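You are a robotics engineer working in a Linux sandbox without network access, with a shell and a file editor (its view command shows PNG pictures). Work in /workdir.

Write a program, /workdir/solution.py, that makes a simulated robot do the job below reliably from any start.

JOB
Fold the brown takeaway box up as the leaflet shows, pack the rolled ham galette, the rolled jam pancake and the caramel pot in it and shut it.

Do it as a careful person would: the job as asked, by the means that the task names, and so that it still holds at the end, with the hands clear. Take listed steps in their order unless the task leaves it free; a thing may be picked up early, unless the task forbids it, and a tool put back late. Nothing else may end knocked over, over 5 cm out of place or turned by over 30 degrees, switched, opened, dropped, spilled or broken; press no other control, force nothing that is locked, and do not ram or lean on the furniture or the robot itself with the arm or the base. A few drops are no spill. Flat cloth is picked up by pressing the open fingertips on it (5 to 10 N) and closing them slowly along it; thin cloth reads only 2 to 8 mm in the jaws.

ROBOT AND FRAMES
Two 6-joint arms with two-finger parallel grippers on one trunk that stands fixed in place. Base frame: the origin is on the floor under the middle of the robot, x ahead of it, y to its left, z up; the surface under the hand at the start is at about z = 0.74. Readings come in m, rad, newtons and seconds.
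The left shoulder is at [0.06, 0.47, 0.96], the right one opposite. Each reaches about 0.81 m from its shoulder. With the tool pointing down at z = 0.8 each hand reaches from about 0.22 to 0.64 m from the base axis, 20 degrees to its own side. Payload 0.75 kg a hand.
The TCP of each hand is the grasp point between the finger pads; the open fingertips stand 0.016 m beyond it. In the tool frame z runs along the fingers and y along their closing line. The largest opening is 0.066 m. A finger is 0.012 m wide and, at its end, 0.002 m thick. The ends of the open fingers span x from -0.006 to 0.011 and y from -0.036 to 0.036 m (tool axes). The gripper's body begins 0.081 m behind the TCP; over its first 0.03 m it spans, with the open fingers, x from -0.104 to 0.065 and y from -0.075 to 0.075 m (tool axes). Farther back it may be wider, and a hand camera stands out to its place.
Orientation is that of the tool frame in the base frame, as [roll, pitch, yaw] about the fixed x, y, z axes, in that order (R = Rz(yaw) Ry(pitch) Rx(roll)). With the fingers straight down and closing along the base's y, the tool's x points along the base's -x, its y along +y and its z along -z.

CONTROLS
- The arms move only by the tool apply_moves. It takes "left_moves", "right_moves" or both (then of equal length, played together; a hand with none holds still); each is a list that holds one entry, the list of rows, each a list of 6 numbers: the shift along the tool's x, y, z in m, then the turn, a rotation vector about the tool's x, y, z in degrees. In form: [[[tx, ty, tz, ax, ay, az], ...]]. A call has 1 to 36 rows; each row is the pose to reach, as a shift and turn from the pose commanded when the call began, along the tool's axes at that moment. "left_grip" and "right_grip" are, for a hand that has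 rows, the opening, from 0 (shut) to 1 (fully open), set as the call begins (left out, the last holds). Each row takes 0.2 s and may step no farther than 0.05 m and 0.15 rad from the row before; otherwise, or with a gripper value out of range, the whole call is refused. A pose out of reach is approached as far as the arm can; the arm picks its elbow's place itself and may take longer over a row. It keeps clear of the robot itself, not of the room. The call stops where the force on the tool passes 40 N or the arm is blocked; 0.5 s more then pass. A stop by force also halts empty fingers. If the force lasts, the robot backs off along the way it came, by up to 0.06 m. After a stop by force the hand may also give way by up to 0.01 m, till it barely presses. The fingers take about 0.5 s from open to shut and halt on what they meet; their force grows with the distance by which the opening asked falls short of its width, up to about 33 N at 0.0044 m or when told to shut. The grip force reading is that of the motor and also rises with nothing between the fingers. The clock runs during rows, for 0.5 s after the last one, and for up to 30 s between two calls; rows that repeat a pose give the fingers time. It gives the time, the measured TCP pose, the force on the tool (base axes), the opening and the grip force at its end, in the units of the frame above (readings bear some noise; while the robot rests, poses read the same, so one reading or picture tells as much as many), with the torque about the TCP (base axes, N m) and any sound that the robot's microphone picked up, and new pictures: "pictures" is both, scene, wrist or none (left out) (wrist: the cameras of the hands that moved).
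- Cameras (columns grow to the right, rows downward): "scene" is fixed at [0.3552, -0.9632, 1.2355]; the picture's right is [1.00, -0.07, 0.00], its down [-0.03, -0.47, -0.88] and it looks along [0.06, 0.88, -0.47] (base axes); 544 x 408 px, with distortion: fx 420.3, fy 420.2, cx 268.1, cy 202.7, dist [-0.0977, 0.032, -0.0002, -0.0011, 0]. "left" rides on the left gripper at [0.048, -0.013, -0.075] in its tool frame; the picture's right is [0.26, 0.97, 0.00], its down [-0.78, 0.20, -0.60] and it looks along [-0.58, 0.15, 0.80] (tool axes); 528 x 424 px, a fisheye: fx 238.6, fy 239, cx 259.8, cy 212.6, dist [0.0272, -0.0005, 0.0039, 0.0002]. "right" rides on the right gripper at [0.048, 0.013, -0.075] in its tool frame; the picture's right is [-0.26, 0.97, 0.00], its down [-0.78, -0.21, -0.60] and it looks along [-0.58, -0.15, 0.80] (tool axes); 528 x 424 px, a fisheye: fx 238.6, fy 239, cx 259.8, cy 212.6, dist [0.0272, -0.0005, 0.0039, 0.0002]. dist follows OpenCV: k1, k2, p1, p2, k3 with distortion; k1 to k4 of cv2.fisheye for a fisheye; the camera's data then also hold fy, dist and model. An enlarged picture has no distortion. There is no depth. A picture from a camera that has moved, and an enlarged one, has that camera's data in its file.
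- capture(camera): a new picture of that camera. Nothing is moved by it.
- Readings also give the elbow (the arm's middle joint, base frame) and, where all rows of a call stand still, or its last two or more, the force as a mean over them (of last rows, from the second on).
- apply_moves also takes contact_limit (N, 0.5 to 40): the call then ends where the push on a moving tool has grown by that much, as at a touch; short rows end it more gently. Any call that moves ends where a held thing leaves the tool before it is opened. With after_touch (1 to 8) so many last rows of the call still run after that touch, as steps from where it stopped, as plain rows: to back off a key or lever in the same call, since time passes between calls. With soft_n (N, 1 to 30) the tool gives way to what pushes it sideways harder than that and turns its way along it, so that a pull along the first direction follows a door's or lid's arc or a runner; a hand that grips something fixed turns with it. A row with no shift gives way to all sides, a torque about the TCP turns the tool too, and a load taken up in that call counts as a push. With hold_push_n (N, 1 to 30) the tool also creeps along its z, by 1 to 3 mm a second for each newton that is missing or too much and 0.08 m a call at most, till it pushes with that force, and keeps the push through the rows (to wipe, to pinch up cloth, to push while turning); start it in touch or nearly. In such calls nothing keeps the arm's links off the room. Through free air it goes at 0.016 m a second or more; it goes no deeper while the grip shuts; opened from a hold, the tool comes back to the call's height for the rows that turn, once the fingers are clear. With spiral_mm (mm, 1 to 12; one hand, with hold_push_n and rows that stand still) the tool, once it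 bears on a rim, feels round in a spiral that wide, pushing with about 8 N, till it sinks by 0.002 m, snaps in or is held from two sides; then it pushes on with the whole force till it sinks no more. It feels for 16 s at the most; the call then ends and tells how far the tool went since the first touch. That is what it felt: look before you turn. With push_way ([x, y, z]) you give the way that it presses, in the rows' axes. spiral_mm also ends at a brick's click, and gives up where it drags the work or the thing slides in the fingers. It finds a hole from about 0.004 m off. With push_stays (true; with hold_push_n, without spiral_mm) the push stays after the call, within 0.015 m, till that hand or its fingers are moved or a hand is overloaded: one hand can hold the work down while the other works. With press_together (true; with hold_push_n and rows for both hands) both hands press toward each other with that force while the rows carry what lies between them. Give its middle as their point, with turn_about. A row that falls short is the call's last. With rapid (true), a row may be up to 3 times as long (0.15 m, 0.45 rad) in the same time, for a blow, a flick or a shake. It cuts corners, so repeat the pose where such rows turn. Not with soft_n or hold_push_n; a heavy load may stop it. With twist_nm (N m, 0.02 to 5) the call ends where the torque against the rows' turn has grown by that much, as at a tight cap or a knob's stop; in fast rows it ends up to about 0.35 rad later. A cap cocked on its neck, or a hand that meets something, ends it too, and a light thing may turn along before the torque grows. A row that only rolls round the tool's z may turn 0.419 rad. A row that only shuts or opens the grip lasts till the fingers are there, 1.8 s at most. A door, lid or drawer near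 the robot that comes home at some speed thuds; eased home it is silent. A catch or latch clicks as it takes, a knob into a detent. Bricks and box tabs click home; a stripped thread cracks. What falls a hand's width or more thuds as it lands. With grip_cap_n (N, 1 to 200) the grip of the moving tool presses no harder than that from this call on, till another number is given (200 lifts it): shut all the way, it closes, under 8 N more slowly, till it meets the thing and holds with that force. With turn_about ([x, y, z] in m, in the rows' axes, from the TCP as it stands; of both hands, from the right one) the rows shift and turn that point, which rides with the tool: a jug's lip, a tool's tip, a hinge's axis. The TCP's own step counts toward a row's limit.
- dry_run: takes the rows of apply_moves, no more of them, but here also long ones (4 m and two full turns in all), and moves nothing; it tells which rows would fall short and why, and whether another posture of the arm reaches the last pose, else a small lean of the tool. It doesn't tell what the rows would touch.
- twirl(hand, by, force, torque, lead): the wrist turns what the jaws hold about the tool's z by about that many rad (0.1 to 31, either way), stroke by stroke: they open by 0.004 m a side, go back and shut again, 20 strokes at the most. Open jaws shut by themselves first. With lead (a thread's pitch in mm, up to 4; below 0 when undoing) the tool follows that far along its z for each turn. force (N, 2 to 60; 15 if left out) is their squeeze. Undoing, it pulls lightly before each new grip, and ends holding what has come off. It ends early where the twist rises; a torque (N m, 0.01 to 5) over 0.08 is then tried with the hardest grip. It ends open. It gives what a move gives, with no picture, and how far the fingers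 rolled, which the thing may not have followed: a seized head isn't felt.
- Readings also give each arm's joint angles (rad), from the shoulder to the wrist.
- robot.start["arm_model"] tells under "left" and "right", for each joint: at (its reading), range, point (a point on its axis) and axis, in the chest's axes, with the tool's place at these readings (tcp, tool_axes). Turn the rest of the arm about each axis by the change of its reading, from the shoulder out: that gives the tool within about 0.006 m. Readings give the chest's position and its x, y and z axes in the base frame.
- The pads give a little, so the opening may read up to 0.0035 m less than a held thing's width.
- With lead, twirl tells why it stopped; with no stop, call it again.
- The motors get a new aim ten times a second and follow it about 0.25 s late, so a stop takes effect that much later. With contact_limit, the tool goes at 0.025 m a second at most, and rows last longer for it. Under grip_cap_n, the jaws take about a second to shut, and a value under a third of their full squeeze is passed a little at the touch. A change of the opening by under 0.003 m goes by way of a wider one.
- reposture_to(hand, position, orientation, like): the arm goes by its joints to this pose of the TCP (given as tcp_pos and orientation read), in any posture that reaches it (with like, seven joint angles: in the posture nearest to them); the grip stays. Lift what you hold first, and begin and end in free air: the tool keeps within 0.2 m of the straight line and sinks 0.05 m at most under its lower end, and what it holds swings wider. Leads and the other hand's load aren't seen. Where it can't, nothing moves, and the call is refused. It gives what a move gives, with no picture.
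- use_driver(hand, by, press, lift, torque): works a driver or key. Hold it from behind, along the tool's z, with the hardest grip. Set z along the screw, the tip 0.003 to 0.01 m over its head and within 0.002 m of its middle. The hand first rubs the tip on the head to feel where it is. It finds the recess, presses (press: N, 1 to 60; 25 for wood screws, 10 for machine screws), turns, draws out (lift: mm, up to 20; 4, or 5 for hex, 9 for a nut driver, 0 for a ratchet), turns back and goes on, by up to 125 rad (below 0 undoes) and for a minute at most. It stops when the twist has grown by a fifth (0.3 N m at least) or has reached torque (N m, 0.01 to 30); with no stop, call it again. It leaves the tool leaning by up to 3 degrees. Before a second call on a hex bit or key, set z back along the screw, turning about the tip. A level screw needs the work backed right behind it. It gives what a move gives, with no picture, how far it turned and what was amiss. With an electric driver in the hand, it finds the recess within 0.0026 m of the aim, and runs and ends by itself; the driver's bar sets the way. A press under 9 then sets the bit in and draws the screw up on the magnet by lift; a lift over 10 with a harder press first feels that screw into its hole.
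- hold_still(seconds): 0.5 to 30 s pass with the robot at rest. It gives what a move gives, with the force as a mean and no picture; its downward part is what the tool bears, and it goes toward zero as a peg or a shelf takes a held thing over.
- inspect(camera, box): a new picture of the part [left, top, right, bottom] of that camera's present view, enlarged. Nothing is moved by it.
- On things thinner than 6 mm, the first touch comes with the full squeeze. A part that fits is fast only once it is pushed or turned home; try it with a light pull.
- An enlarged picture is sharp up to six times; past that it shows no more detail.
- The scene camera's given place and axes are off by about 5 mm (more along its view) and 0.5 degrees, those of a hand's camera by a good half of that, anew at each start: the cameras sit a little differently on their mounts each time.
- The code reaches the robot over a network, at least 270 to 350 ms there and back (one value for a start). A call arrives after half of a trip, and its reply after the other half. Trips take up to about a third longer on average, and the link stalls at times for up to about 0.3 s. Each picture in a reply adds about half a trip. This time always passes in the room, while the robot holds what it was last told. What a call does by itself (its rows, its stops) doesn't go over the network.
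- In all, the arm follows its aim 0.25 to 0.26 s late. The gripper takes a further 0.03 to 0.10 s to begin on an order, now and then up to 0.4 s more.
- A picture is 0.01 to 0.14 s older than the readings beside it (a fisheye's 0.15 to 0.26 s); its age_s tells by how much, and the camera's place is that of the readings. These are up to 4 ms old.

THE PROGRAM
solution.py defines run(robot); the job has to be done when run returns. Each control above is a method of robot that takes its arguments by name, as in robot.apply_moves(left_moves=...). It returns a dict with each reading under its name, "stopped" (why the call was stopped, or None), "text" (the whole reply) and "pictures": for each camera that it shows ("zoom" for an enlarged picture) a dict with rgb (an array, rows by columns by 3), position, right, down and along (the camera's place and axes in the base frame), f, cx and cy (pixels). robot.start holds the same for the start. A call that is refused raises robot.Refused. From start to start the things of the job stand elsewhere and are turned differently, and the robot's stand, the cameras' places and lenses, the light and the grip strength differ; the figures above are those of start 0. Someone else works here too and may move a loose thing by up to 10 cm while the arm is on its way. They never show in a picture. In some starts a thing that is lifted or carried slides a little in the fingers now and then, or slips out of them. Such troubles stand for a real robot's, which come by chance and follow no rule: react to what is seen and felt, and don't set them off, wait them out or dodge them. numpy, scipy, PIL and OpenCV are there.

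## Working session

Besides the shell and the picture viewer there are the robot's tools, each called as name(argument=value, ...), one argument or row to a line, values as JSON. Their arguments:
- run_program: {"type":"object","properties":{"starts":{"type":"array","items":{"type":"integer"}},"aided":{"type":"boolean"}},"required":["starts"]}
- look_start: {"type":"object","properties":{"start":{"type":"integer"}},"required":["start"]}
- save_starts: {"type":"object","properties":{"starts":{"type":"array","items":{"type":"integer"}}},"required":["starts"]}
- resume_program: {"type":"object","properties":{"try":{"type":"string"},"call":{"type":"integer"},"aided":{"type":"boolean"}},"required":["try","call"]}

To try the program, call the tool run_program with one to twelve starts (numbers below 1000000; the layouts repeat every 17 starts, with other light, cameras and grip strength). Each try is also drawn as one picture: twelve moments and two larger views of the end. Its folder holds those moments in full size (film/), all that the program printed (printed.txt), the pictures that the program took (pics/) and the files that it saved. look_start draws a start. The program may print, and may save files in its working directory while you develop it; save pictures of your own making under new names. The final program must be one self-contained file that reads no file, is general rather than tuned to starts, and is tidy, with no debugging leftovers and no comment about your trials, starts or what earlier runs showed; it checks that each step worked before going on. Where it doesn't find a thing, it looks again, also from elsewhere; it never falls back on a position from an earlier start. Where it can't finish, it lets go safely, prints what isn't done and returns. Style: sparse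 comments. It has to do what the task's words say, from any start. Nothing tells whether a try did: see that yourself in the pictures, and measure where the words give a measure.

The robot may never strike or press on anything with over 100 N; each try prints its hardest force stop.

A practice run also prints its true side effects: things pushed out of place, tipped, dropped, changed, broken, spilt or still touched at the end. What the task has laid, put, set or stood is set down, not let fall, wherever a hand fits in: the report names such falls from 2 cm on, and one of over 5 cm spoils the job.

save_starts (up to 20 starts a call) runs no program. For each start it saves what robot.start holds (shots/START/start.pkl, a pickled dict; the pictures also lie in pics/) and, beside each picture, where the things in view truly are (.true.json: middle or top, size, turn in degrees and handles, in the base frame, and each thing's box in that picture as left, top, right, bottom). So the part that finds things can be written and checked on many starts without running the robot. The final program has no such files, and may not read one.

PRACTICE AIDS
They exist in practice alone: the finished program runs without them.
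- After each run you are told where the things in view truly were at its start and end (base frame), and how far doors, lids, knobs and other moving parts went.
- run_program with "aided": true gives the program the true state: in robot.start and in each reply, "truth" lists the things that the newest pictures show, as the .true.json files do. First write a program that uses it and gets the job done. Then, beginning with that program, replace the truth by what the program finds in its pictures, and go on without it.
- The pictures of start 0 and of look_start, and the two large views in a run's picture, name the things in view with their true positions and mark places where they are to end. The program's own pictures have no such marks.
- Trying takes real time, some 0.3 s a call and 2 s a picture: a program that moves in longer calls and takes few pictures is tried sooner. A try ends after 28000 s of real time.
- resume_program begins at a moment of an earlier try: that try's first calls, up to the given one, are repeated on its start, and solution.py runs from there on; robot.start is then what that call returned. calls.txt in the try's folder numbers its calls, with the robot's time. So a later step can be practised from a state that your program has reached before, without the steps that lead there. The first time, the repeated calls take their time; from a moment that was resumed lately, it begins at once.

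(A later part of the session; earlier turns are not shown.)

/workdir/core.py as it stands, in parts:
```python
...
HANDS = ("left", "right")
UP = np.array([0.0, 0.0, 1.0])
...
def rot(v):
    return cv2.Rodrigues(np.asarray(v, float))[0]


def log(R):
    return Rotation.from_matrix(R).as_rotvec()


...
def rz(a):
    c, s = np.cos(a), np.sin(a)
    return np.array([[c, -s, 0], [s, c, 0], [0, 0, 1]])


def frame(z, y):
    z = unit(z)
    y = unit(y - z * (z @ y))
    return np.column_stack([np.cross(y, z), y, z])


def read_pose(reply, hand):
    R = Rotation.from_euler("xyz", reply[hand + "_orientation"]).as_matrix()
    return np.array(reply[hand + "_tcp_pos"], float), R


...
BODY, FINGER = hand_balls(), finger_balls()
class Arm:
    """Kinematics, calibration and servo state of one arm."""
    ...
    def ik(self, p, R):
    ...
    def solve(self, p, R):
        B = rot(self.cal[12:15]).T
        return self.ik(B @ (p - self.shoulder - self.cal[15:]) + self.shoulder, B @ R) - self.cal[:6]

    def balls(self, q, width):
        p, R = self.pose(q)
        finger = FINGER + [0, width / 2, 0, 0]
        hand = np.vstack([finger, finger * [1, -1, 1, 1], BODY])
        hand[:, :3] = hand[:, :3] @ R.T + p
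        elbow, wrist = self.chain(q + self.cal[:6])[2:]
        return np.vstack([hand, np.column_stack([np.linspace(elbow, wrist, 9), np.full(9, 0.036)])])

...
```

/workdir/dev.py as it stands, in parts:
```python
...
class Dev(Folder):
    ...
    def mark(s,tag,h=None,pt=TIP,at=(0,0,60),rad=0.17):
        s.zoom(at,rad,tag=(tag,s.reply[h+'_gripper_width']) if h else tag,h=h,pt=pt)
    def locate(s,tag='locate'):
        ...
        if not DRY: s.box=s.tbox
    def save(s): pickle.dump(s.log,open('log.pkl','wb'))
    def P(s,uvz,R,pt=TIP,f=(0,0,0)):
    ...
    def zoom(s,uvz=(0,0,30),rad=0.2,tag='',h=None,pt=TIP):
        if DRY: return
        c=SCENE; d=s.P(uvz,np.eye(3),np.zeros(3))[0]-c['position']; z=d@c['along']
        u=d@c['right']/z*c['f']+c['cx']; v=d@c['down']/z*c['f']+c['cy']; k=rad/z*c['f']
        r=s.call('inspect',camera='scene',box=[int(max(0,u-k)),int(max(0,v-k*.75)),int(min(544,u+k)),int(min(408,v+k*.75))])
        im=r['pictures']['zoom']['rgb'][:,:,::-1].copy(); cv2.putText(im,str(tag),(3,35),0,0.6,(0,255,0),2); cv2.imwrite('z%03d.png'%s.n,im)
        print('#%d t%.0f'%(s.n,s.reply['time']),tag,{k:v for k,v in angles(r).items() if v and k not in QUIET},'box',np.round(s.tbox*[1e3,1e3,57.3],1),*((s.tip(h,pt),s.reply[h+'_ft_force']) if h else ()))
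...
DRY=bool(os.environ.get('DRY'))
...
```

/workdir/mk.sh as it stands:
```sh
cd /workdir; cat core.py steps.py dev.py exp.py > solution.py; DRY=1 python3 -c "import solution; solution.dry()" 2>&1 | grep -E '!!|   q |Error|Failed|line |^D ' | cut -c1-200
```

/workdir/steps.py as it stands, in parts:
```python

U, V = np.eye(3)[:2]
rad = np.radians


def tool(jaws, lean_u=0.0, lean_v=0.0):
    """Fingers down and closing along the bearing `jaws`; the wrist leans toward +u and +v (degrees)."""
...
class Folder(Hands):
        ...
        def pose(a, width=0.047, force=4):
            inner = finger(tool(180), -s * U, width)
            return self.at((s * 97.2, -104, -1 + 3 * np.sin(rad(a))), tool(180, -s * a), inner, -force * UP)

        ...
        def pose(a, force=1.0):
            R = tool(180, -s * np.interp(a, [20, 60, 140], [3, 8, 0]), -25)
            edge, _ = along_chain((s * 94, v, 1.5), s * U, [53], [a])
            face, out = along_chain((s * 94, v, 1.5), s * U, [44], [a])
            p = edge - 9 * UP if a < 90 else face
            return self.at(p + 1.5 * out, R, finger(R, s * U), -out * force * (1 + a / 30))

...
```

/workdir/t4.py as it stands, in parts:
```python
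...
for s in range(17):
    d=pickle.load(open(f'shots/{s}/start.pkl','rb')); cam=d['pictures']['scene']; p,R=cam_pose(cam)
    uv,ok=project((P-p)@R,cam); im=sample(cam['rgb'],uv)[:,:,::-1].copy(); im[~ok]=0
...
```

```bash
cd /workdir; cat > sight.py <<'E'


U, V = np.eye(3)[:2]
TABLE = 0.74
rad = np.radians


def blank():
    """Parent, hinge distance, direction and outline of each panel of the flat box (mm; v points to its front)."""
    def whole(*half):
        return list(half) + [(-u, v) for u, v in half[::-1]]

    panels = {
        "floor": (None, 0, V, whole((94, -84), (94, 84))),
        "front": ("floor", 84, V, whole((95.5, 84), (95.5, 137.3))),
        "rim": ("front", 137.3, V, whole((91, 137.3), (91, 144))),
        "inner": ("rim", 144, V, whole((91, 144), (88, 195), (70, 195), (68.5, 198), (35.5, 198), (34, 195))),
        "back": ("floor", 84, -V, whole((94, -84), (94, -136.9))),
        "lid": ("back", 136.9, -V, whole((90, -136.9), (90, -294))),
        "tuck": ("lid", 294, -V, whole((84, -294), (73, -338))),
    }
    ear = [(97, 80.7), (144.5, 80.7), (144.5, 121), (135, 140), (97, 140)]
    wing = [(89.4, -140), (97, -143), (108, -150), (118, -161), (127, -175), (134, -190), (134, -269), (89.4, -287)]
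    for s in (1, -1):
        panels["side", s] = "floor", 94, s * U, np.multiply([(94, -80.7), (147, -80.7), (147, 80.7), (94, 80.7)], (s, 1))
        panels["wing", s] = "lid", 89.4, s * U, np.multiply(wing, (s, 1))
        for e in (1, -1):
            panels["ear", s, e] = ("side", s), 80.7, e * V, np.multiply(ear, (s, e))
    return panels


def border(corners, step=5.0):
    """Points along an outline, on the card's lower and upper face, and which of them lie clear of its corners."""
    corners = np.array(corners, float)
    points, clear = [], []
    for a, b in zip(corners, np.roll(corners, -1, 0)):
        n = max(round(np.linalg.norm(b - a) / step), 1)
        points += list(np.linspace(a, b, n, endpoint=False))
        clear += [i > 0 for i in range(n)]
    return np.array([[(u, v, 0), (u, v, 3)] for u, v in points]) / 1000, np.array(clear)


PANELS = blank()
BORDERS = {name: border(panel[3]) for name, panel in PANELS.items()}
# The shape of the box is a vector: position (3), rotation vector (3), then the angle of each hinge in degrees.
SLOT = {name: 5 + i for i, name in enumerate(PANELS)}
OWNER = np.concatenate([[SLOT[name]] * len(b[0]) for name, b in BORDERS.items()])
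STRAIGHT = np.concatenate([b[1] for b in BORDERS.values()])
FLAT = [0, 1, 5]


def panel_frames(shape):
    frames = {"floor": (rot(shape[3:6]), shape[:3])}
    for name, (parent, hinge, way, _) in list(PANELS.items())[1:]:
        R, p = frames[parent]
        turn = rot(np.array([way[1], -way[0], 0]) * rad(shape[SLOT[name]]))
        pivot = (hinge * way + 1.5 * UP) / 1000
        frames[name] = R @ turn, p + R @ (pivot - turn @ pivot)
    return frames


def box_points(shape):
    return np.concatenate([BORDERS[name][0] @ R.T + p for name, (R, p) in panel_frames(shape).items()])


def sample(image, uv):
    flat = np.resize(uv.astype(np.float32), (uv.size // 2048 + 1, 1024, 2))
    values = cv2.remap(image, flat, None, cv2.INTER_LINEAR)
    return values.reshape(-1, *image.shape[2:])[:uv.size // 2].reshape(uv.shape[:-1] + image.shape[2:])


class View:
    """A picture of a hand camera, with the part of it that the robot itself leaves free."""

    def __init__(self, reply, hand, arms):
        self.lens = picture = reply["pictures"][hand]
        self.arm, self.q = arms[hand], arms[hand].q
        p, R = read_pose(reply, hand)
        self.mount = R.T @ (picture["position"] - p), R.T @ frame(picture["along"], np.array(picture["down"]))
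        self.p, self.R = self.place()
        self.rgb = cv2.GaussianBlur(picture["rgb"].astype(np.float32), (0, 0), 0.8)
        rows, columns = np.indices(self.rgb.shape[:2])
        free = (np.hypot(columns - picture["cx"], rows - picture["cy"]) < 1.05 * picture["f"]).astype(np.uint8)
        for h, arm in arms.items():
            for ball in arm.balls(arm.q, reply[h + "_gripper_width"])[:2 * len(FINGER) if h == hand else None]:
                self.cover(free, ball[:3], ball[3] + (0.004 if h == hand else 0.008))
        self.free = free.astype(np.float32)
        red, _, blue = cv2.split(self.rgb)
        self.warmth = red - blue
        self.brown = self.warmth / (red + blue + 30)
        self.card = np.clip((self.brown - 0.1) / 0.04, -1, 1) * self.free

    def place(self, cal=None):
        cal = self.arm.cal if cal is None else cal
        p, R = self.arm.pose(self.q, cal)
        return p + R @ (self.mount[0] + cal[9:12]), R @ self.mount[1] @ rot(cal[6:9])

    def pixels(self, points):
        P, lens = (points - self.p) @ self.R, self.lens
        r = np.hypot(P[..., 0], P[..., 1]) + 1e-12
        angle = np.arctan2(r, P[..., 2])
        gain = angle * np.polyval([*lens["dist"][::-1], 1], np.minimum(angle, 1.2) ** 2) / r
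        return P[..., :2] * gain[..., None] * [lens["f"], lens["fy"]] + [lens["cx"], lens["cy"]]

    def cover(self, mask, centre, radius):
        ring = np.exp(1j * np.linspace(0, 2 * np.pi, 12, endpoint=False))
        across = frame(centre - self.p, self.R[:, 1] + 0.1)[:, :2]
        rim = self.pixels(centre + radius * np.column_stack([ring.real, ring.imag]) @ across.T)
        if (centre - self.p) @ self.R[:, 2] > -radius:
            cv2.fillPoly(mask, [rim.astype(np.int32)], 0)

    def silhouette(self, uv):
        mask = np.zeros(self.free.shape, np.uint8)
        for panel in np.split((uv * 16).astype(np.int32), np.flatnonzero(np.diff(OWNER)) + 1):
            for face in (0, 1):
                cv2.fillPoly(mask, [np.ascontiguousarray(panel[:, face])], 1, shift=4)
        return mask

    def overlap(self, points):
        mask = self.silhouette(self.pixels(points))
        return cv2.mean(self.card, mask)[0] * cv2.countNonZero(mask)

    def edges(self, points, reach):
        """For the points on the box's silhouette: their index, outward normal, and the card's edge found along it."""
        uv = self.pixels(points)
        mask = cv2.morphologyEx(self.silhouette(uv), cv2.MORPH_CLOSE, np.ones((7, 7), np.uint8)).astype(np.float32)
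        i = np.tile(np.flatnonzero(STRAIGHT), 2)
        normal = (uv[i] - uv[i - 1]).mean(1)[:, ::-1] * np.repeat([[1, -1], [-1, 1]], len(i) // 2, 0)
        length = np.linalg.norm(normal, axis=1)
        normal /= length[:, None] + 1e-9
        face = (((uv[i, 1] - uv[i, 0]) * normal).sum(1) > 0).astype(int)
        line = lambda steps: uv[i, face][:, None] + np.reshape(steps, (-1, np.shape(steps)[-1], 1)) * normal[:, None]
        keep = (sample(mask, line([2, 4, 6])).max(1) < 0.3) & (sample(self.free, line([-3, 3])).min(1) > 0.9)
        keep &= length > 1
        i, face, normal = i[keep], face[keep], normal[keep]
        steps = np.arange(-reach - 1.5, reach + 1.6, 0.5)
        drop = sample(self.warmth, line(steps - 1)) - sample(self.warmth, line(steps + 1))
        likely = (sample(self.card, line(steps - 2.5)) > 0) & (sample(self.card, line(steps + 3)) < 0)
        k = (drop * likely / (1 + (steps / reach) ** 2))[:, 1:-1].argmax(1) + 1
        a, b, c = (drop[np.arange(len(k)), k + j] for j in (-1, 0, 1))
        found = likely[np.arange(len(k)), k] & (b > 4) & (b >= a) & (b >= c)
        offset = steps[k] + 0.25 * np.clip((a - c) / (a - 2 * b + c - 1e-6), -1, 1)
        return (i, face), normal, line(offset[:, None])[:, 0], found


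class Fit:
    """Bends a guess of the box's shape, known to within `sigma`, to the edges in the views."""

    def __init__(self, views, guess, sigma, reaches=(20, 14, 9, 6, 4, 3)):
        self.shape = guess.copy()
        loose = np.flatnonzero(sigma)
        nudges = np.diag(sigma)[loose]
        for reach in reaches:
            matches = [view.edges(box_points(self.shape), reach) for view in views]
            found = np.concatenate([m[3] for m in matches])

            def misses(shape):
                points = box_points(shape)
                return np.concatenate([((view.pixels(points[index]) - edge) * normal).sum(1)
                                       for view, (index, normal, edge, _) in zip(views, matches)])

            miss = misses(self.shape)
            J = np.column_stack([(misses(self.shape + 1e-3 * n) - miss) * 1e3 for n in nudges])
            for _ in range(4):
                weight = found / (1 + (3 * miss / reach) ** 2) ** 2 / reach
                H = J.T @ (J * weight[:, None]) + np.eye(len(loose))
                pull = J.T @ (weight * miss) + (self.shape - guess)[loose] / sigma[loose]
                self.shape = self.shape - np.linalg.solve(H, pull) @ nudges
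                miss = misses(self.shape)
        self.covariance = nudges.T @ np.linalg.inv(H) @ nudges
        self.doubt = np.sqrt(np.diag(self.covariance))
        self.owner = np.concatenate([OWNER[m[0][0]] for m in matches])
        self.hit = found & (np.abs(miss) < 1.5)
        self.share = self.hit.sum() / max(len(self.hit), 40)


def search(views, guess, dx, dy, turn):
    """The place on the table, within these bounds of the guess, where the box covers most card."""
    local = np.append(np.zeros(6), guess[6:])
    grid = np.mgrid[-147:148:14, -335:200:14].reshape(2, -1).T
    points = []
    for name, (R, p) in panel_frames(local).items():
        outline = np.float32(PANELS[name][3])
        points += [R[:, :2] @ g / 1000 + p for g in grid if cv2.pointPolygonTest(outline, tuple(map(float, g)), False) > 0]
    shifts = np.mgrid[-dx:dx + 1e-6:0.015, -dy:dy + 1e-6:0.015, 0:1].reshape(3, -1).T + guess[:3]
    best = []
    for yaw in guess[5] + rad(np.arange(-turn, turn + 1, 6)):
        placed = shifts[:, None] + np.array(points) @ rz(yaw).T
        score = sum(sample(view.card, view.pixels(placed)).sum(1) for view in views)
        best.append((score.max(), *shifts[score.argmax()], 0, 0, yaw))
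    return np.append(max(best)[1:], guess[6:])


def calibrate(arms, views, fits):
    """Solves both arms' calibration from the poses of the flat blank; gives its shape and each view's misfit."""
    spread = np.tile(np.repeat([0.1, 0.1, 0.006, 0.003, 0.03, 0.02], 3), 2)
    weights = []
    for view, fit in zip(views, fits):
        wobble = np.diag(np.repeat([0.0005, 0.003], 3))
        wobble[:3, 3:] = 0.003 * np.cross(np.eye(3), fit.shape[:3] - view.p).T
        weights.append(np.linalg.cholesky(np.linalg.inv(0.4 * fit.covariance[:6, :6] + wobble @ wobble.T)).T)

    def misfits(x):
        rows = []
        for view, fit, W in zip(views, fits, weights):
            p, R = view.place(x[3:].reshape(2, -1)[HANDS.index(view.arm.hand)])
            M = view.R @ R.T
            rows.append(W @ (np.append(view.p + M @ ([*x[:2], TABLE] - p), log(M @ rz(x[2]))) - fit.shape[:6]))
        return np.array(rows)

    x = np.concatenate([np.median([fit.shape[FLAT] for fit in fits], 0), *(arms[h].cal for h in HANDS)])
    x = least_squares(lambda x: np.append(misfits(x), x[3:] / spread), x, loss="soft_l1", ftol=1e-4, x_scale="jac").x
    for h, cal in zip(HANDS, x[3:].reshape(2, -1)):
        arms[h].cal = cal
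    return np.append([*x[:2], TABLE, 0, 0, x[2]], np.zeros(len(PANELS) - 1)), np.linalg.norm(misfits(x), axis=1)
E
python3 - <<'E'
import re
s=open('/workdir/steps.py').read()
s=s.replace('''

U, V = np.eye(3)[:2]
rad = np.radians
''','',1).replace('0.74','TABLE')
open('/workdir/steps.py','w').write(s)
E
cat > off.py <<'E'
import pickle,time,glob,json,sys
for f in 'core sight steps'.split(): exec(open(f'/workdir/{f}.py').read())
np.set_printoptions(precision=3,suppress=True,linewidth=170)
def mont(ims,out,cols,sc):
    ims=[cv2.resize(i,None,fx=sc,fy=sc,interpolation=cv2.INTER_AREA) for i in ims]; cols=min(cols,len(ims))
    H=max(i.shape[0] for i in ims); W=max(i.shape[1] for i in ims); M=np.zeros((H*-(-len(ims)//cols),W*cols,3),np.uint8)
    for k,i in enumerate(ims): M[k//cols*H:k//cols*H+i.shape[0],k%cols*W:k%cols*W+i.shape[1]]=i
    cv2.imwrite(out,M)
def draw(v,shape=None,tag='',all_=False):
    im=v.lens['rgb'][:,:,::-1].copy()
    cv2.drawContours(im,cv2.findContours(v.free.astype(np.uint8),cv2.RETR_LIST,cv2.CHAIN_APPROX_NONE)[0],-1,(255,120,0),1)
    if shape is not None:
        P=box_points(shape); idx,n,e,f=v.edges(P,3); uv=v.pixels(P[idx])
        if all_:
            for u in v.pixels(P[:,1]): cv2.circle(im,tuple(int(x) for x in np.round(u)),0,(255,0,255),-1)
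        for u,ee,nn,ff in zip(uv,e,n,f): cv2.circle(im,tuple(int(x) for x in np.round(u)),1,(0,255,0) if ff and abs((u-ee)@nn)<1.5 else (0,0,255),-1)
    cv2.putText(im,str(tag),(3,20),0,0.6,(0,255,255),2)
    return im
def mkview(r,h,arms):
    for k,a in arms.items(): a.q=a.ik(*read_pose(r,k))
    return View(r,h,arms)
E
cat > t.py <<'E'
exec(open('off.py').read())
CAL=pickle.load(open('cal.pkl','rb'))
for s in (9,12):
    L=pickle.load(open(f'runs/005_start{s}/log.pkl','rb')); st=L[0][2]
    arms={h:Arm(st,h) for h in HANDS}
    t=time.time(); views=[mkview(r,h,arms) for n,k,r,cm in L[1:] for h in r['pictures'] if len(k[h+'_moves'][0])<36][::2]+[mkview(r,h,arms) for n,k,r,cm in L[1:] for h in r['pictures'] if len(k[h+'_moves'][0])<36][1::2]; print(len(views),time.time()-t)
    g=np.zeros(20); g[:3]=0.38,-0.15,TABLE
    t=time.time(); g=search(views[::12],g,0.18,0.21,72); print(g[:6],time.time()-t)
    sig=np.append([.03]*3+[.1]*3,np.zeros(14))
    t=time.time(); fits=[Fit([v],search([v],g,0.06,0.06,12),sig) for v in views]; print(np.array([f.share for f in fits]),time.time()-t)
    for it in range(2):
        ok=[i for i,f in enumerate(fits) if f.share>0.75 and f.hit.sum()>50]
        t=time.time(); g,m=calibrate(arms,[views[i] for i in ok],[fits[i] for i in ok]); print(g[:6],m,time.time()-t)
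        for v in views: v.p,v.R=v.place()
        fits=[Fit([v],g,sig,(6,4,3)) for v in views]
    print(np.array([f.share for f in fits]))
    for h in HANDS: print(arms[h].cal*1e3,'\n',CAL[s,h]*1e3)
mont([draw(v,f.shape) for v,f in list(zip(views,fits))[::7]][:6],'/tmp/m.png',3,0.9)
E
python3 t.py
```

```text
46 1.6578435897827148
[ 0.335 -0.06   0.74   0.     0.     0.   ] 3.2150135040283203
[0.786 0.892 0.863 0.84  0.89  0.738 0.931 0.771 0.813 0.82  0.891 0.802 0.716 0.739 0.62  0.755 0.315 0.855 0.703 0.747 0.836 0.817 0.829 0.856 0.802 0.824 0.827 0.857
 0.875 0.8   0.808 0.68  0.763 0.861 0.775 0.68  0.667 0.8   0.452 0.687 0.72  0.597 0.769 0.887 0.697 0.524] 3.5816030502319336
[ 0.341 -0.051  0.74   0.     0.    -0.036] [1.558 1.89  1.251 1.553 0.561 1.497 1.388 1.306 0.633 2.274 2.188 1.184 1.399 1.275 0.8   0.659 1.638 0.921 1.418 0.835 0.511 1.563 1.115 1.237 1.088 0.632 1.341 1.706
 1.645 0.78 ] 1.6927804946899414
[ 0.342 -0.051  0.74   0.     0.    -0.037] [1.649 1.941 1.413 1.608 0.654 1.32  1.49  1.284 1.459 0.708 2.359 1.852 0.51  1.221 1.221 0.891 0.866 0.599 1.737 0.935 1.252 0.773 0.24  1.497 1.187 1.523 1.082 0.86
 1.551 0.893 1.249] 0.4992084503173828
[0.856 0.784 0.887 0.823 0.865 0.769 0.966 0.771 0.791 0.827 0.873 0.739 0.677 0.77  0.62  0.784 0.755 0.804 0.78  0.78  0.821 0.876 0.829 0.912 0.824 0.786 0.856 0.844
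 0.9   0.756 0.785 0.621 0.725 0.826 0.789 0.627 0.731 0.857 0.456 0.699 0.794 0.761 0.757 0.818 0.83  0.7  ]
[-10.108  -6.79    4.406  22.256 -40.68   27.636  -1.736  -2.429  -1.114  -5.349  -1.556   1.512   9.313   1.92   -0.905  -0.785  -0.383  -0.925] 
 [ -6.845   7.66    2.737  22.116 -41.109  25.899  -1.504  -2.008  -0.706  -5.005  -2.149   0.655  -0.408  -7.474  -0.615  -6.52   -1.475  -1.338]
[ -8.419  -4.734   9.481  18.114  -9.431 -12.481  -2.99   -0.857  -0.609   1.243  -0.201  -3.612   3.934   0.55   -0.755   0.785   0.383   0.128] 
 [ -3.535  -7.941  11.1    18.656  -9.298 -11.193  -3.39   -1.085  -0.762   1.254  -0.16   -2.996   2.369   0.547  -0.318   0.153  -0.425   0.272]
46 1.5881383419036865
[ 0.41  -0.12   0.74   0.     0.     0.105] 3.2412919998168945
[0.789 0.79  0.723 0.75  0.884 0.635 0.824 0.746 0.684 0.8   0.719 0.748 0.804 0.8   0.177 0.627 0.836 0.653 0.196 0.752 0.587 0.466 0.805 0.765 0.814 0.782 0.735 0.681
 0.795 0.746 0.705 0.789 0.76  0.728 0.79  0.864 0.28  0.781 0.759 0.663 0.664 0.748 0.218 0.724 0.77  0.45 ] 3.709293842315674
[ 0.403 -0.12   0.74   0.     0.    -0.019] [0.71  1.034 1.156 0.727 0.824 0.769 1.042 1.728 1.558 0.689 2.154 1.392 0.833 1.081 1.244 1.24  1.198 1.518 2.029 1.843 0.366] 1.3443946838378906
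[ 0.404 -0.12   0.74   0.     0.    -0.02 ] [0.907 1.049 1.398 1.269 1.076 0.943 0.823 0.925 0.818 1.566 1.028 1.568 0.642 1.126 0.631 0.491 0.505 1.277 0.828 1.14  0.908 0.76  1.165 1.355 1.488 1.212 1.089 1.773
 1.769 0.592 0.506 1.523 0.701] 0.6019775867462158
[0.763 0.744 0.84  0.734 0.906 0.806 0.757 0.752 0.711 0.802 0.75  0.755 0.785 0.802 0.713 0.797 0.932 0.903 0.789 0.803 0.735 0.811 0.75  0.725 0.774 0.779 0.789 0.778
 0.808 0.819 0.736 0.823 0.803 0.81  0.733 0.864 0.813 0.771 0.779 0.685 0.627 0.748 0.812 0.822 0.844 0.5  ]
[-33.221   8.713  -4.054 110.184 -40.679   8.802  -2.191   2.613   1.872  -0.354   0.098  -2.778   5.192  -4.087  -2.85   -1.908  -2.466   0.636] 
 [-30.275  15.533  -5.486 109.787 -41.158   5.502  -1.993   2.65    1.937  -0.515   0.185  -2.761   1.644  -9.431  -2.617  -8.577  -5.598   0.663]
[-13.224   2.421   7.757  29.27  -16.846  56.413   2.273  -1.702  -0.937  -1.301  -0.445   0.969   6.323  -4.249  -1.181   1.908   2.466  -0.346] 
 [ -7.11   -4.997   7.648  30.274 -14.099  56.81    3.391  -2.534  -1.523  -1.876  -0.218   1.411   1.696  -0.774  -0.638   0.522  -1.248  -0.777]
```

View /tmp/m.png

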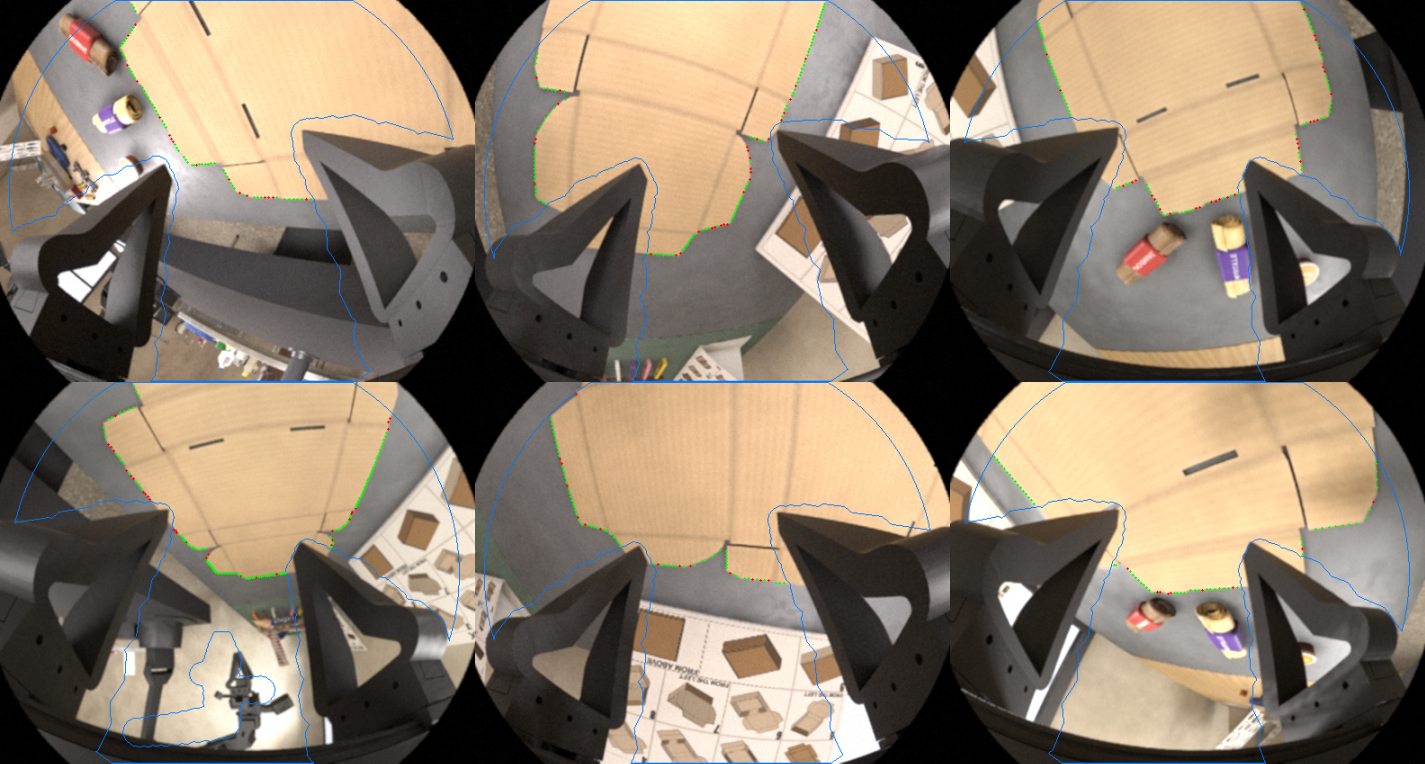

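```bash
cd /workdir; cat >> t.py <<'E'
for v,f in list(zip(views,fits))[7:45:14]:
    P=box_points(f.shape); idx,n,e,fo=v.edges(P,3); uv=v.pixels(P[idx]); st=np.arange(-7,8)
    pr=sample(v.lens['rgb'].astype(np.float32),uv[:,None]+st[:,None]*n[:,None]); m=np.median(pr,0)
    print('R-B',(m[:,0]-m[:,2]).round(),'\nG  ',m[:,1].round(),'\nbr',np.median(sample(v.brown,uv[:,None]+st[:,None]*n[:,None]),0), fo.mean(), np.std(((uv-e)*n).sum(1)[fo]))
E
python3 t.py | tail -9
```

```text
R-B [86. 87. 87. 86. 84. 76. 66. 44. 28. 15.  8.  9.  6.  6.  7.] 
G   [185. 187. 186. 186. 185. 180. 171. 146. 124. 118. 121. 123. 123. 124. 126.] 
br [0.218 0.216 0.216 0.214 0.205 0.19  0.17  0.137 0.094 0.056 0.034 0.027 0.025 0.025 0.025] 0.7674418604651163 0.22665440512857102
R-B [77. 79. 79. 79. 77. 69. 57. 40. 23. 11.  7.  6.  5.  7.  7.] 
G   [175. 177. 176. 177. 176. 173. 163. 142. 122. 115. 115. 115. 116. 117. 116.] 
br [0.209 0.209 0.208 0.206 0.199 0.185 0.164 0.134 0.094 0.057 0.035 0.026 0.023 0.023 0.023] 0.8113207547169812 0.15624753091859783
R-B [80. 80. 79. 79. 78. 72. 63. 43. 23. 12.  7.  5.  6.  6.  5.] 
G   [228. 228. 228. 228. 228. 225. 211. 187. 165. 158. 157. 157. 158. 159. 159.] 
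br [0.173 0.173 0.172 0.17  0.166 0.153 0.133 0.103 0.068 0.039 0.023 0.018 0.017 0.017 0.017] 0.8636363636363636 0.18162054117301318
```

```bash
cd /workdir; python3 - <<'E'
s=open('sight.py').read()
old=s[s.index("        likely = (sample(self.card"):s.index("        offset = steps[k]")]
new='''        likely = (sample(self.card, line(steps - 3)) > 0) & (sample(self.card, line(steps + 3.5)) < 0)
        likely &= (drop > 4) & (drop >= np.roll(drop, 1, 1)) & (drop >= np.roll(drop, -1, 1))
        k = (drop * likely / (1 + (steps / reach) ** 2))[:, 1:-1].argmax(1) + 1
        a, b, c = (drop[np.arange(len(k)), k + j] for j in (-1, 0, 1))
        found = likely[np.arange(len(k)), k]
'''
open('sight.py','w').write(s.replace(old,new))
E
cat > t.py <<'E'
exec(open('off.py').read())
sig=np.append([.03]*3+[.1]*3,np.zeros(14)); ims=[]
for s in range(17):
    st=pickle.load(open(f'shots/{s}/start.pkl','rb')); arms={h:Arm(st,h) for h in HANDS}
    T=[x for x in json.load(open(f'shots/{s}/pics/000_right.true.json')) if x['name']=='brown takeaway box'][0]
    views=[mkview(st,h,arms) for h in HANDS]
    g=np.zeros(20); g[:3]=0.38,-0.15,TABLE
    g=search(views,g,0.18,0.21,72); o=[]
    for v in views:
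        f=Fit([v],search([v],g,0.06,0.06,12),sig)
        P=box_points(f.shape); idx,n,e,fo=v.edges(P,3); uv=v.pixels(P[idx])
        o.append('n%3d %.2f card %s table %s'%(f.hit.sum(),f.share,np.percentile(sample(v.brown,uv-5*n),[10,50]),np.percentile(sample(v.brown,uv+5*n),[50,90])))
    print(s,((g[FLAT]-[*T['centre'][:2],rad(T['yaw']%360-180)])*[1e3,1e3,57]).round(),*o)
E
python3 t.py
```

```text
Traceback (most recent call last):
  File "/workdir/t.py", line 5, in <module>
    T=[x for x in json.load(open(f'shots/{s}/pics/000_right.true.json')) if x['name']=='brown takeaway box'][0]
                                                                            ~^^^^^^^^
TypeError: string indices must be integers, not 'str'
```

```bash
cd /workdir; sed -i "s/json.load(open(f'shots\/{s}\/pics\/000_right.true.json'))/json.load(open(f'shots\/{s}\/pics\/000_right.true.json'))['things']/" t.py; python3 t.py
```

```text
0 [-11. -12.   3.] n 35 0.61 card [0.103 0.117] table [0.075 0.113] n211 0.99 card [0.126 0.159] table [-0.017  0.062]
1 [16. -3. -2.] n 35 0.78 card [0.094 0.119] table [0.014 0.017] n189 1.00 card [0.136 0.189] table [0.039 0.055]
2 [  8. -24.   1.] n 38 0.95 card [0.167 0.169] table [-0.017 -0.01 ] n196 0.95 card [0.14  0.161] table [-0.015  0.088]
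3 [-15.  -7.  -6.] n 50 0.69 card [0.078 0.11 ] table [-0.01   0.087] n 94 0.80 card [0.093 0.176] table [-0.008 -0.001]
4 [ -3. -10.   1.] n106 1.00 card [0.138 0.145] table [-0.052 -0.039] n194 1.00 card [0.173 0.196] table [-0.006  0.004]
5 [11. -1.  6.] n 55 1.00 card [0.121 0.14 ] table [0.043 0.049] n184 1.00 card [0.142 0.19 ] table [0.004 0.016]
6 [-7.  7. -1.] n 49 0.89 card [0.185 0.19 ] table [-0.003  0.088] n192 0.99 card [0.175 0.183] table [-0.008  0.066]
7 [  5. -14.   4.] n 62 1.00 card [0.138 0.145] table [-0.041 -0.037] n125 1.00 card [0.159 0.177] table [-0.012 -0.004]
8 [-4.  2.  6.] n 38 0.95 card [0.12  0.127] table [-0.055 -0.052] n166 1.00 card [0.156 0.171] table [-0.018 -0.012]
9 [-4. -9.  2.] n 71 0.87 card [0.104 0.122] table [-0.027 -0.011] n192 0.99 card [0.13  0.174] table [-0.013  0.009]
10 [ -3. -22.  -5.] n 52 0.96 card [0.147 0.156] table [-0.015  0.025] n176 0.91 card [0.106 0.151] table [-0.036 -0.018]
11 [ 7. 16. -1.] n 44 1.00 card [0.192 0.197] table [0.007 0.014] n183 1.00 card [0.178 0.198] table [-0.001  0.013]
12 [10.  2.  7.] n 36 0.90 card [0.19  0.193] table [0.017 0.021] n188 1.00 card [0.122 0.18 ] table [0.019 0.029]
13 [22. 13. -3.] n 62 1.00 card [0.19 0.2 ] table [0.024 0.028] n108 0.98 card [0.199 0.221] table [0.037 0.042]
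14 [-6. 25. -7.] n 81 1.00 card [0.147 0.15 ] table [-0.044 -0.04 ] n124 0.96 card [0.108 0.112] table [-0.08  -0.075]
15 [  0. -11.   2.] n 64 0.96 card [0.111 0.138] table [-0.028 -0.003] n140 0.96 card [0.115 0.21 ] table [0.013 0.017]
16 [ 11. -12.  -5.] n 68 0.88 card [0.104 0.177] table [-0.004  0.006] n197 1.00 card [0.165 0.219] table [0.026 0.043]
```

```bash
cd /workdir; df -h . | tail -1; du -sh runs; ls runs/005_start9 runs/005_start9/pics | head -30; head -5 runs/005_start9/calls.txt; ls runs/052_start12/pics | head -5; free -g | head -2
```

```text
/dev/vda        252G  2.4G   79G   3% /
917M	runs
runs/005_start9:
calls.txt
film
film.png
log.pkl
pics
printed.txt
solution.py

runs/005_start9/pics:
000_left.json
000_left.png
000_right.json
000_right.png
000_scene.json
000_scene.png
002_right.json
002_right.png
004_right.json
004_right.png
005_right.json
005_right.png
006_right.json
006_right.png
008_right.json
008_right.png
009_right.json
009_right.png
011_right.json
011_right.png
1 1.5 s apply_moves
2 9.6 s apply_moves
3 11.7 s apply_moves
4 14.2 s apply_moves
5 18.0 s apply_moves
253_zoom.json
253_zoom.png
257_zoom.json
257_zoom.png
260_zoom.json
               total        used        free      shared  buff/cache   available
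Mem:               3           0           3           0           0           3
```

```bash
cd /workdir; python3 - <<'E'
s=open('dev.py').read()
s=s.replace("        s.log[-1]=s.log[-1]+(s.pre,) if hasattr(s,'pre') else s.log[-1]\n","")
s=s.replace("    def state(s): return copy","    def state(s): return None if DRY else copy")
s=s.replace("e=[x for x in L if x[0]==n][0]","e=[x for x in L if x[0]==n][-1]")
s=s.replace("    def save(s):","""    def point(s,tag=''):
        s.log.append((s.n,'point',{},{k:v for k,v in s.reply.items() if k!='pictures'},s.state(),tag)); print('@%d t%.0f'%(s.n,s.reply['time']),tag)
    def save(s):""")
s=s.replace("    global search\n","    global search,View\n    View=lambda *a: None\n")
open('dev.py','w').write(s)
E
cat > exp.py <<'E'
def go(b):
    b.survey(); b.gauge(); b.point('surveyed')
E
sed -i "s/|line |/|solution.py\", line |/" mk.sh; sh mk.sh "range(17)" | tr '\n' ';'
```

```text
D start 0;D time 67;D start 1;D time 68;D start 2;D time 65;D start 3;D time 68;D start 4;D time 65;D start 5;D time 66;D start 6;D time 66;D start 7;D time 65;D start 8;D time 65;D start 9;D time 70;D start 10;D time 65;D start 11;D time 65;D start 12;D time 66;D start 13;D time 66;D start 14;D time 69;D start 15;D time 67;D start 16;D time 65;
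```

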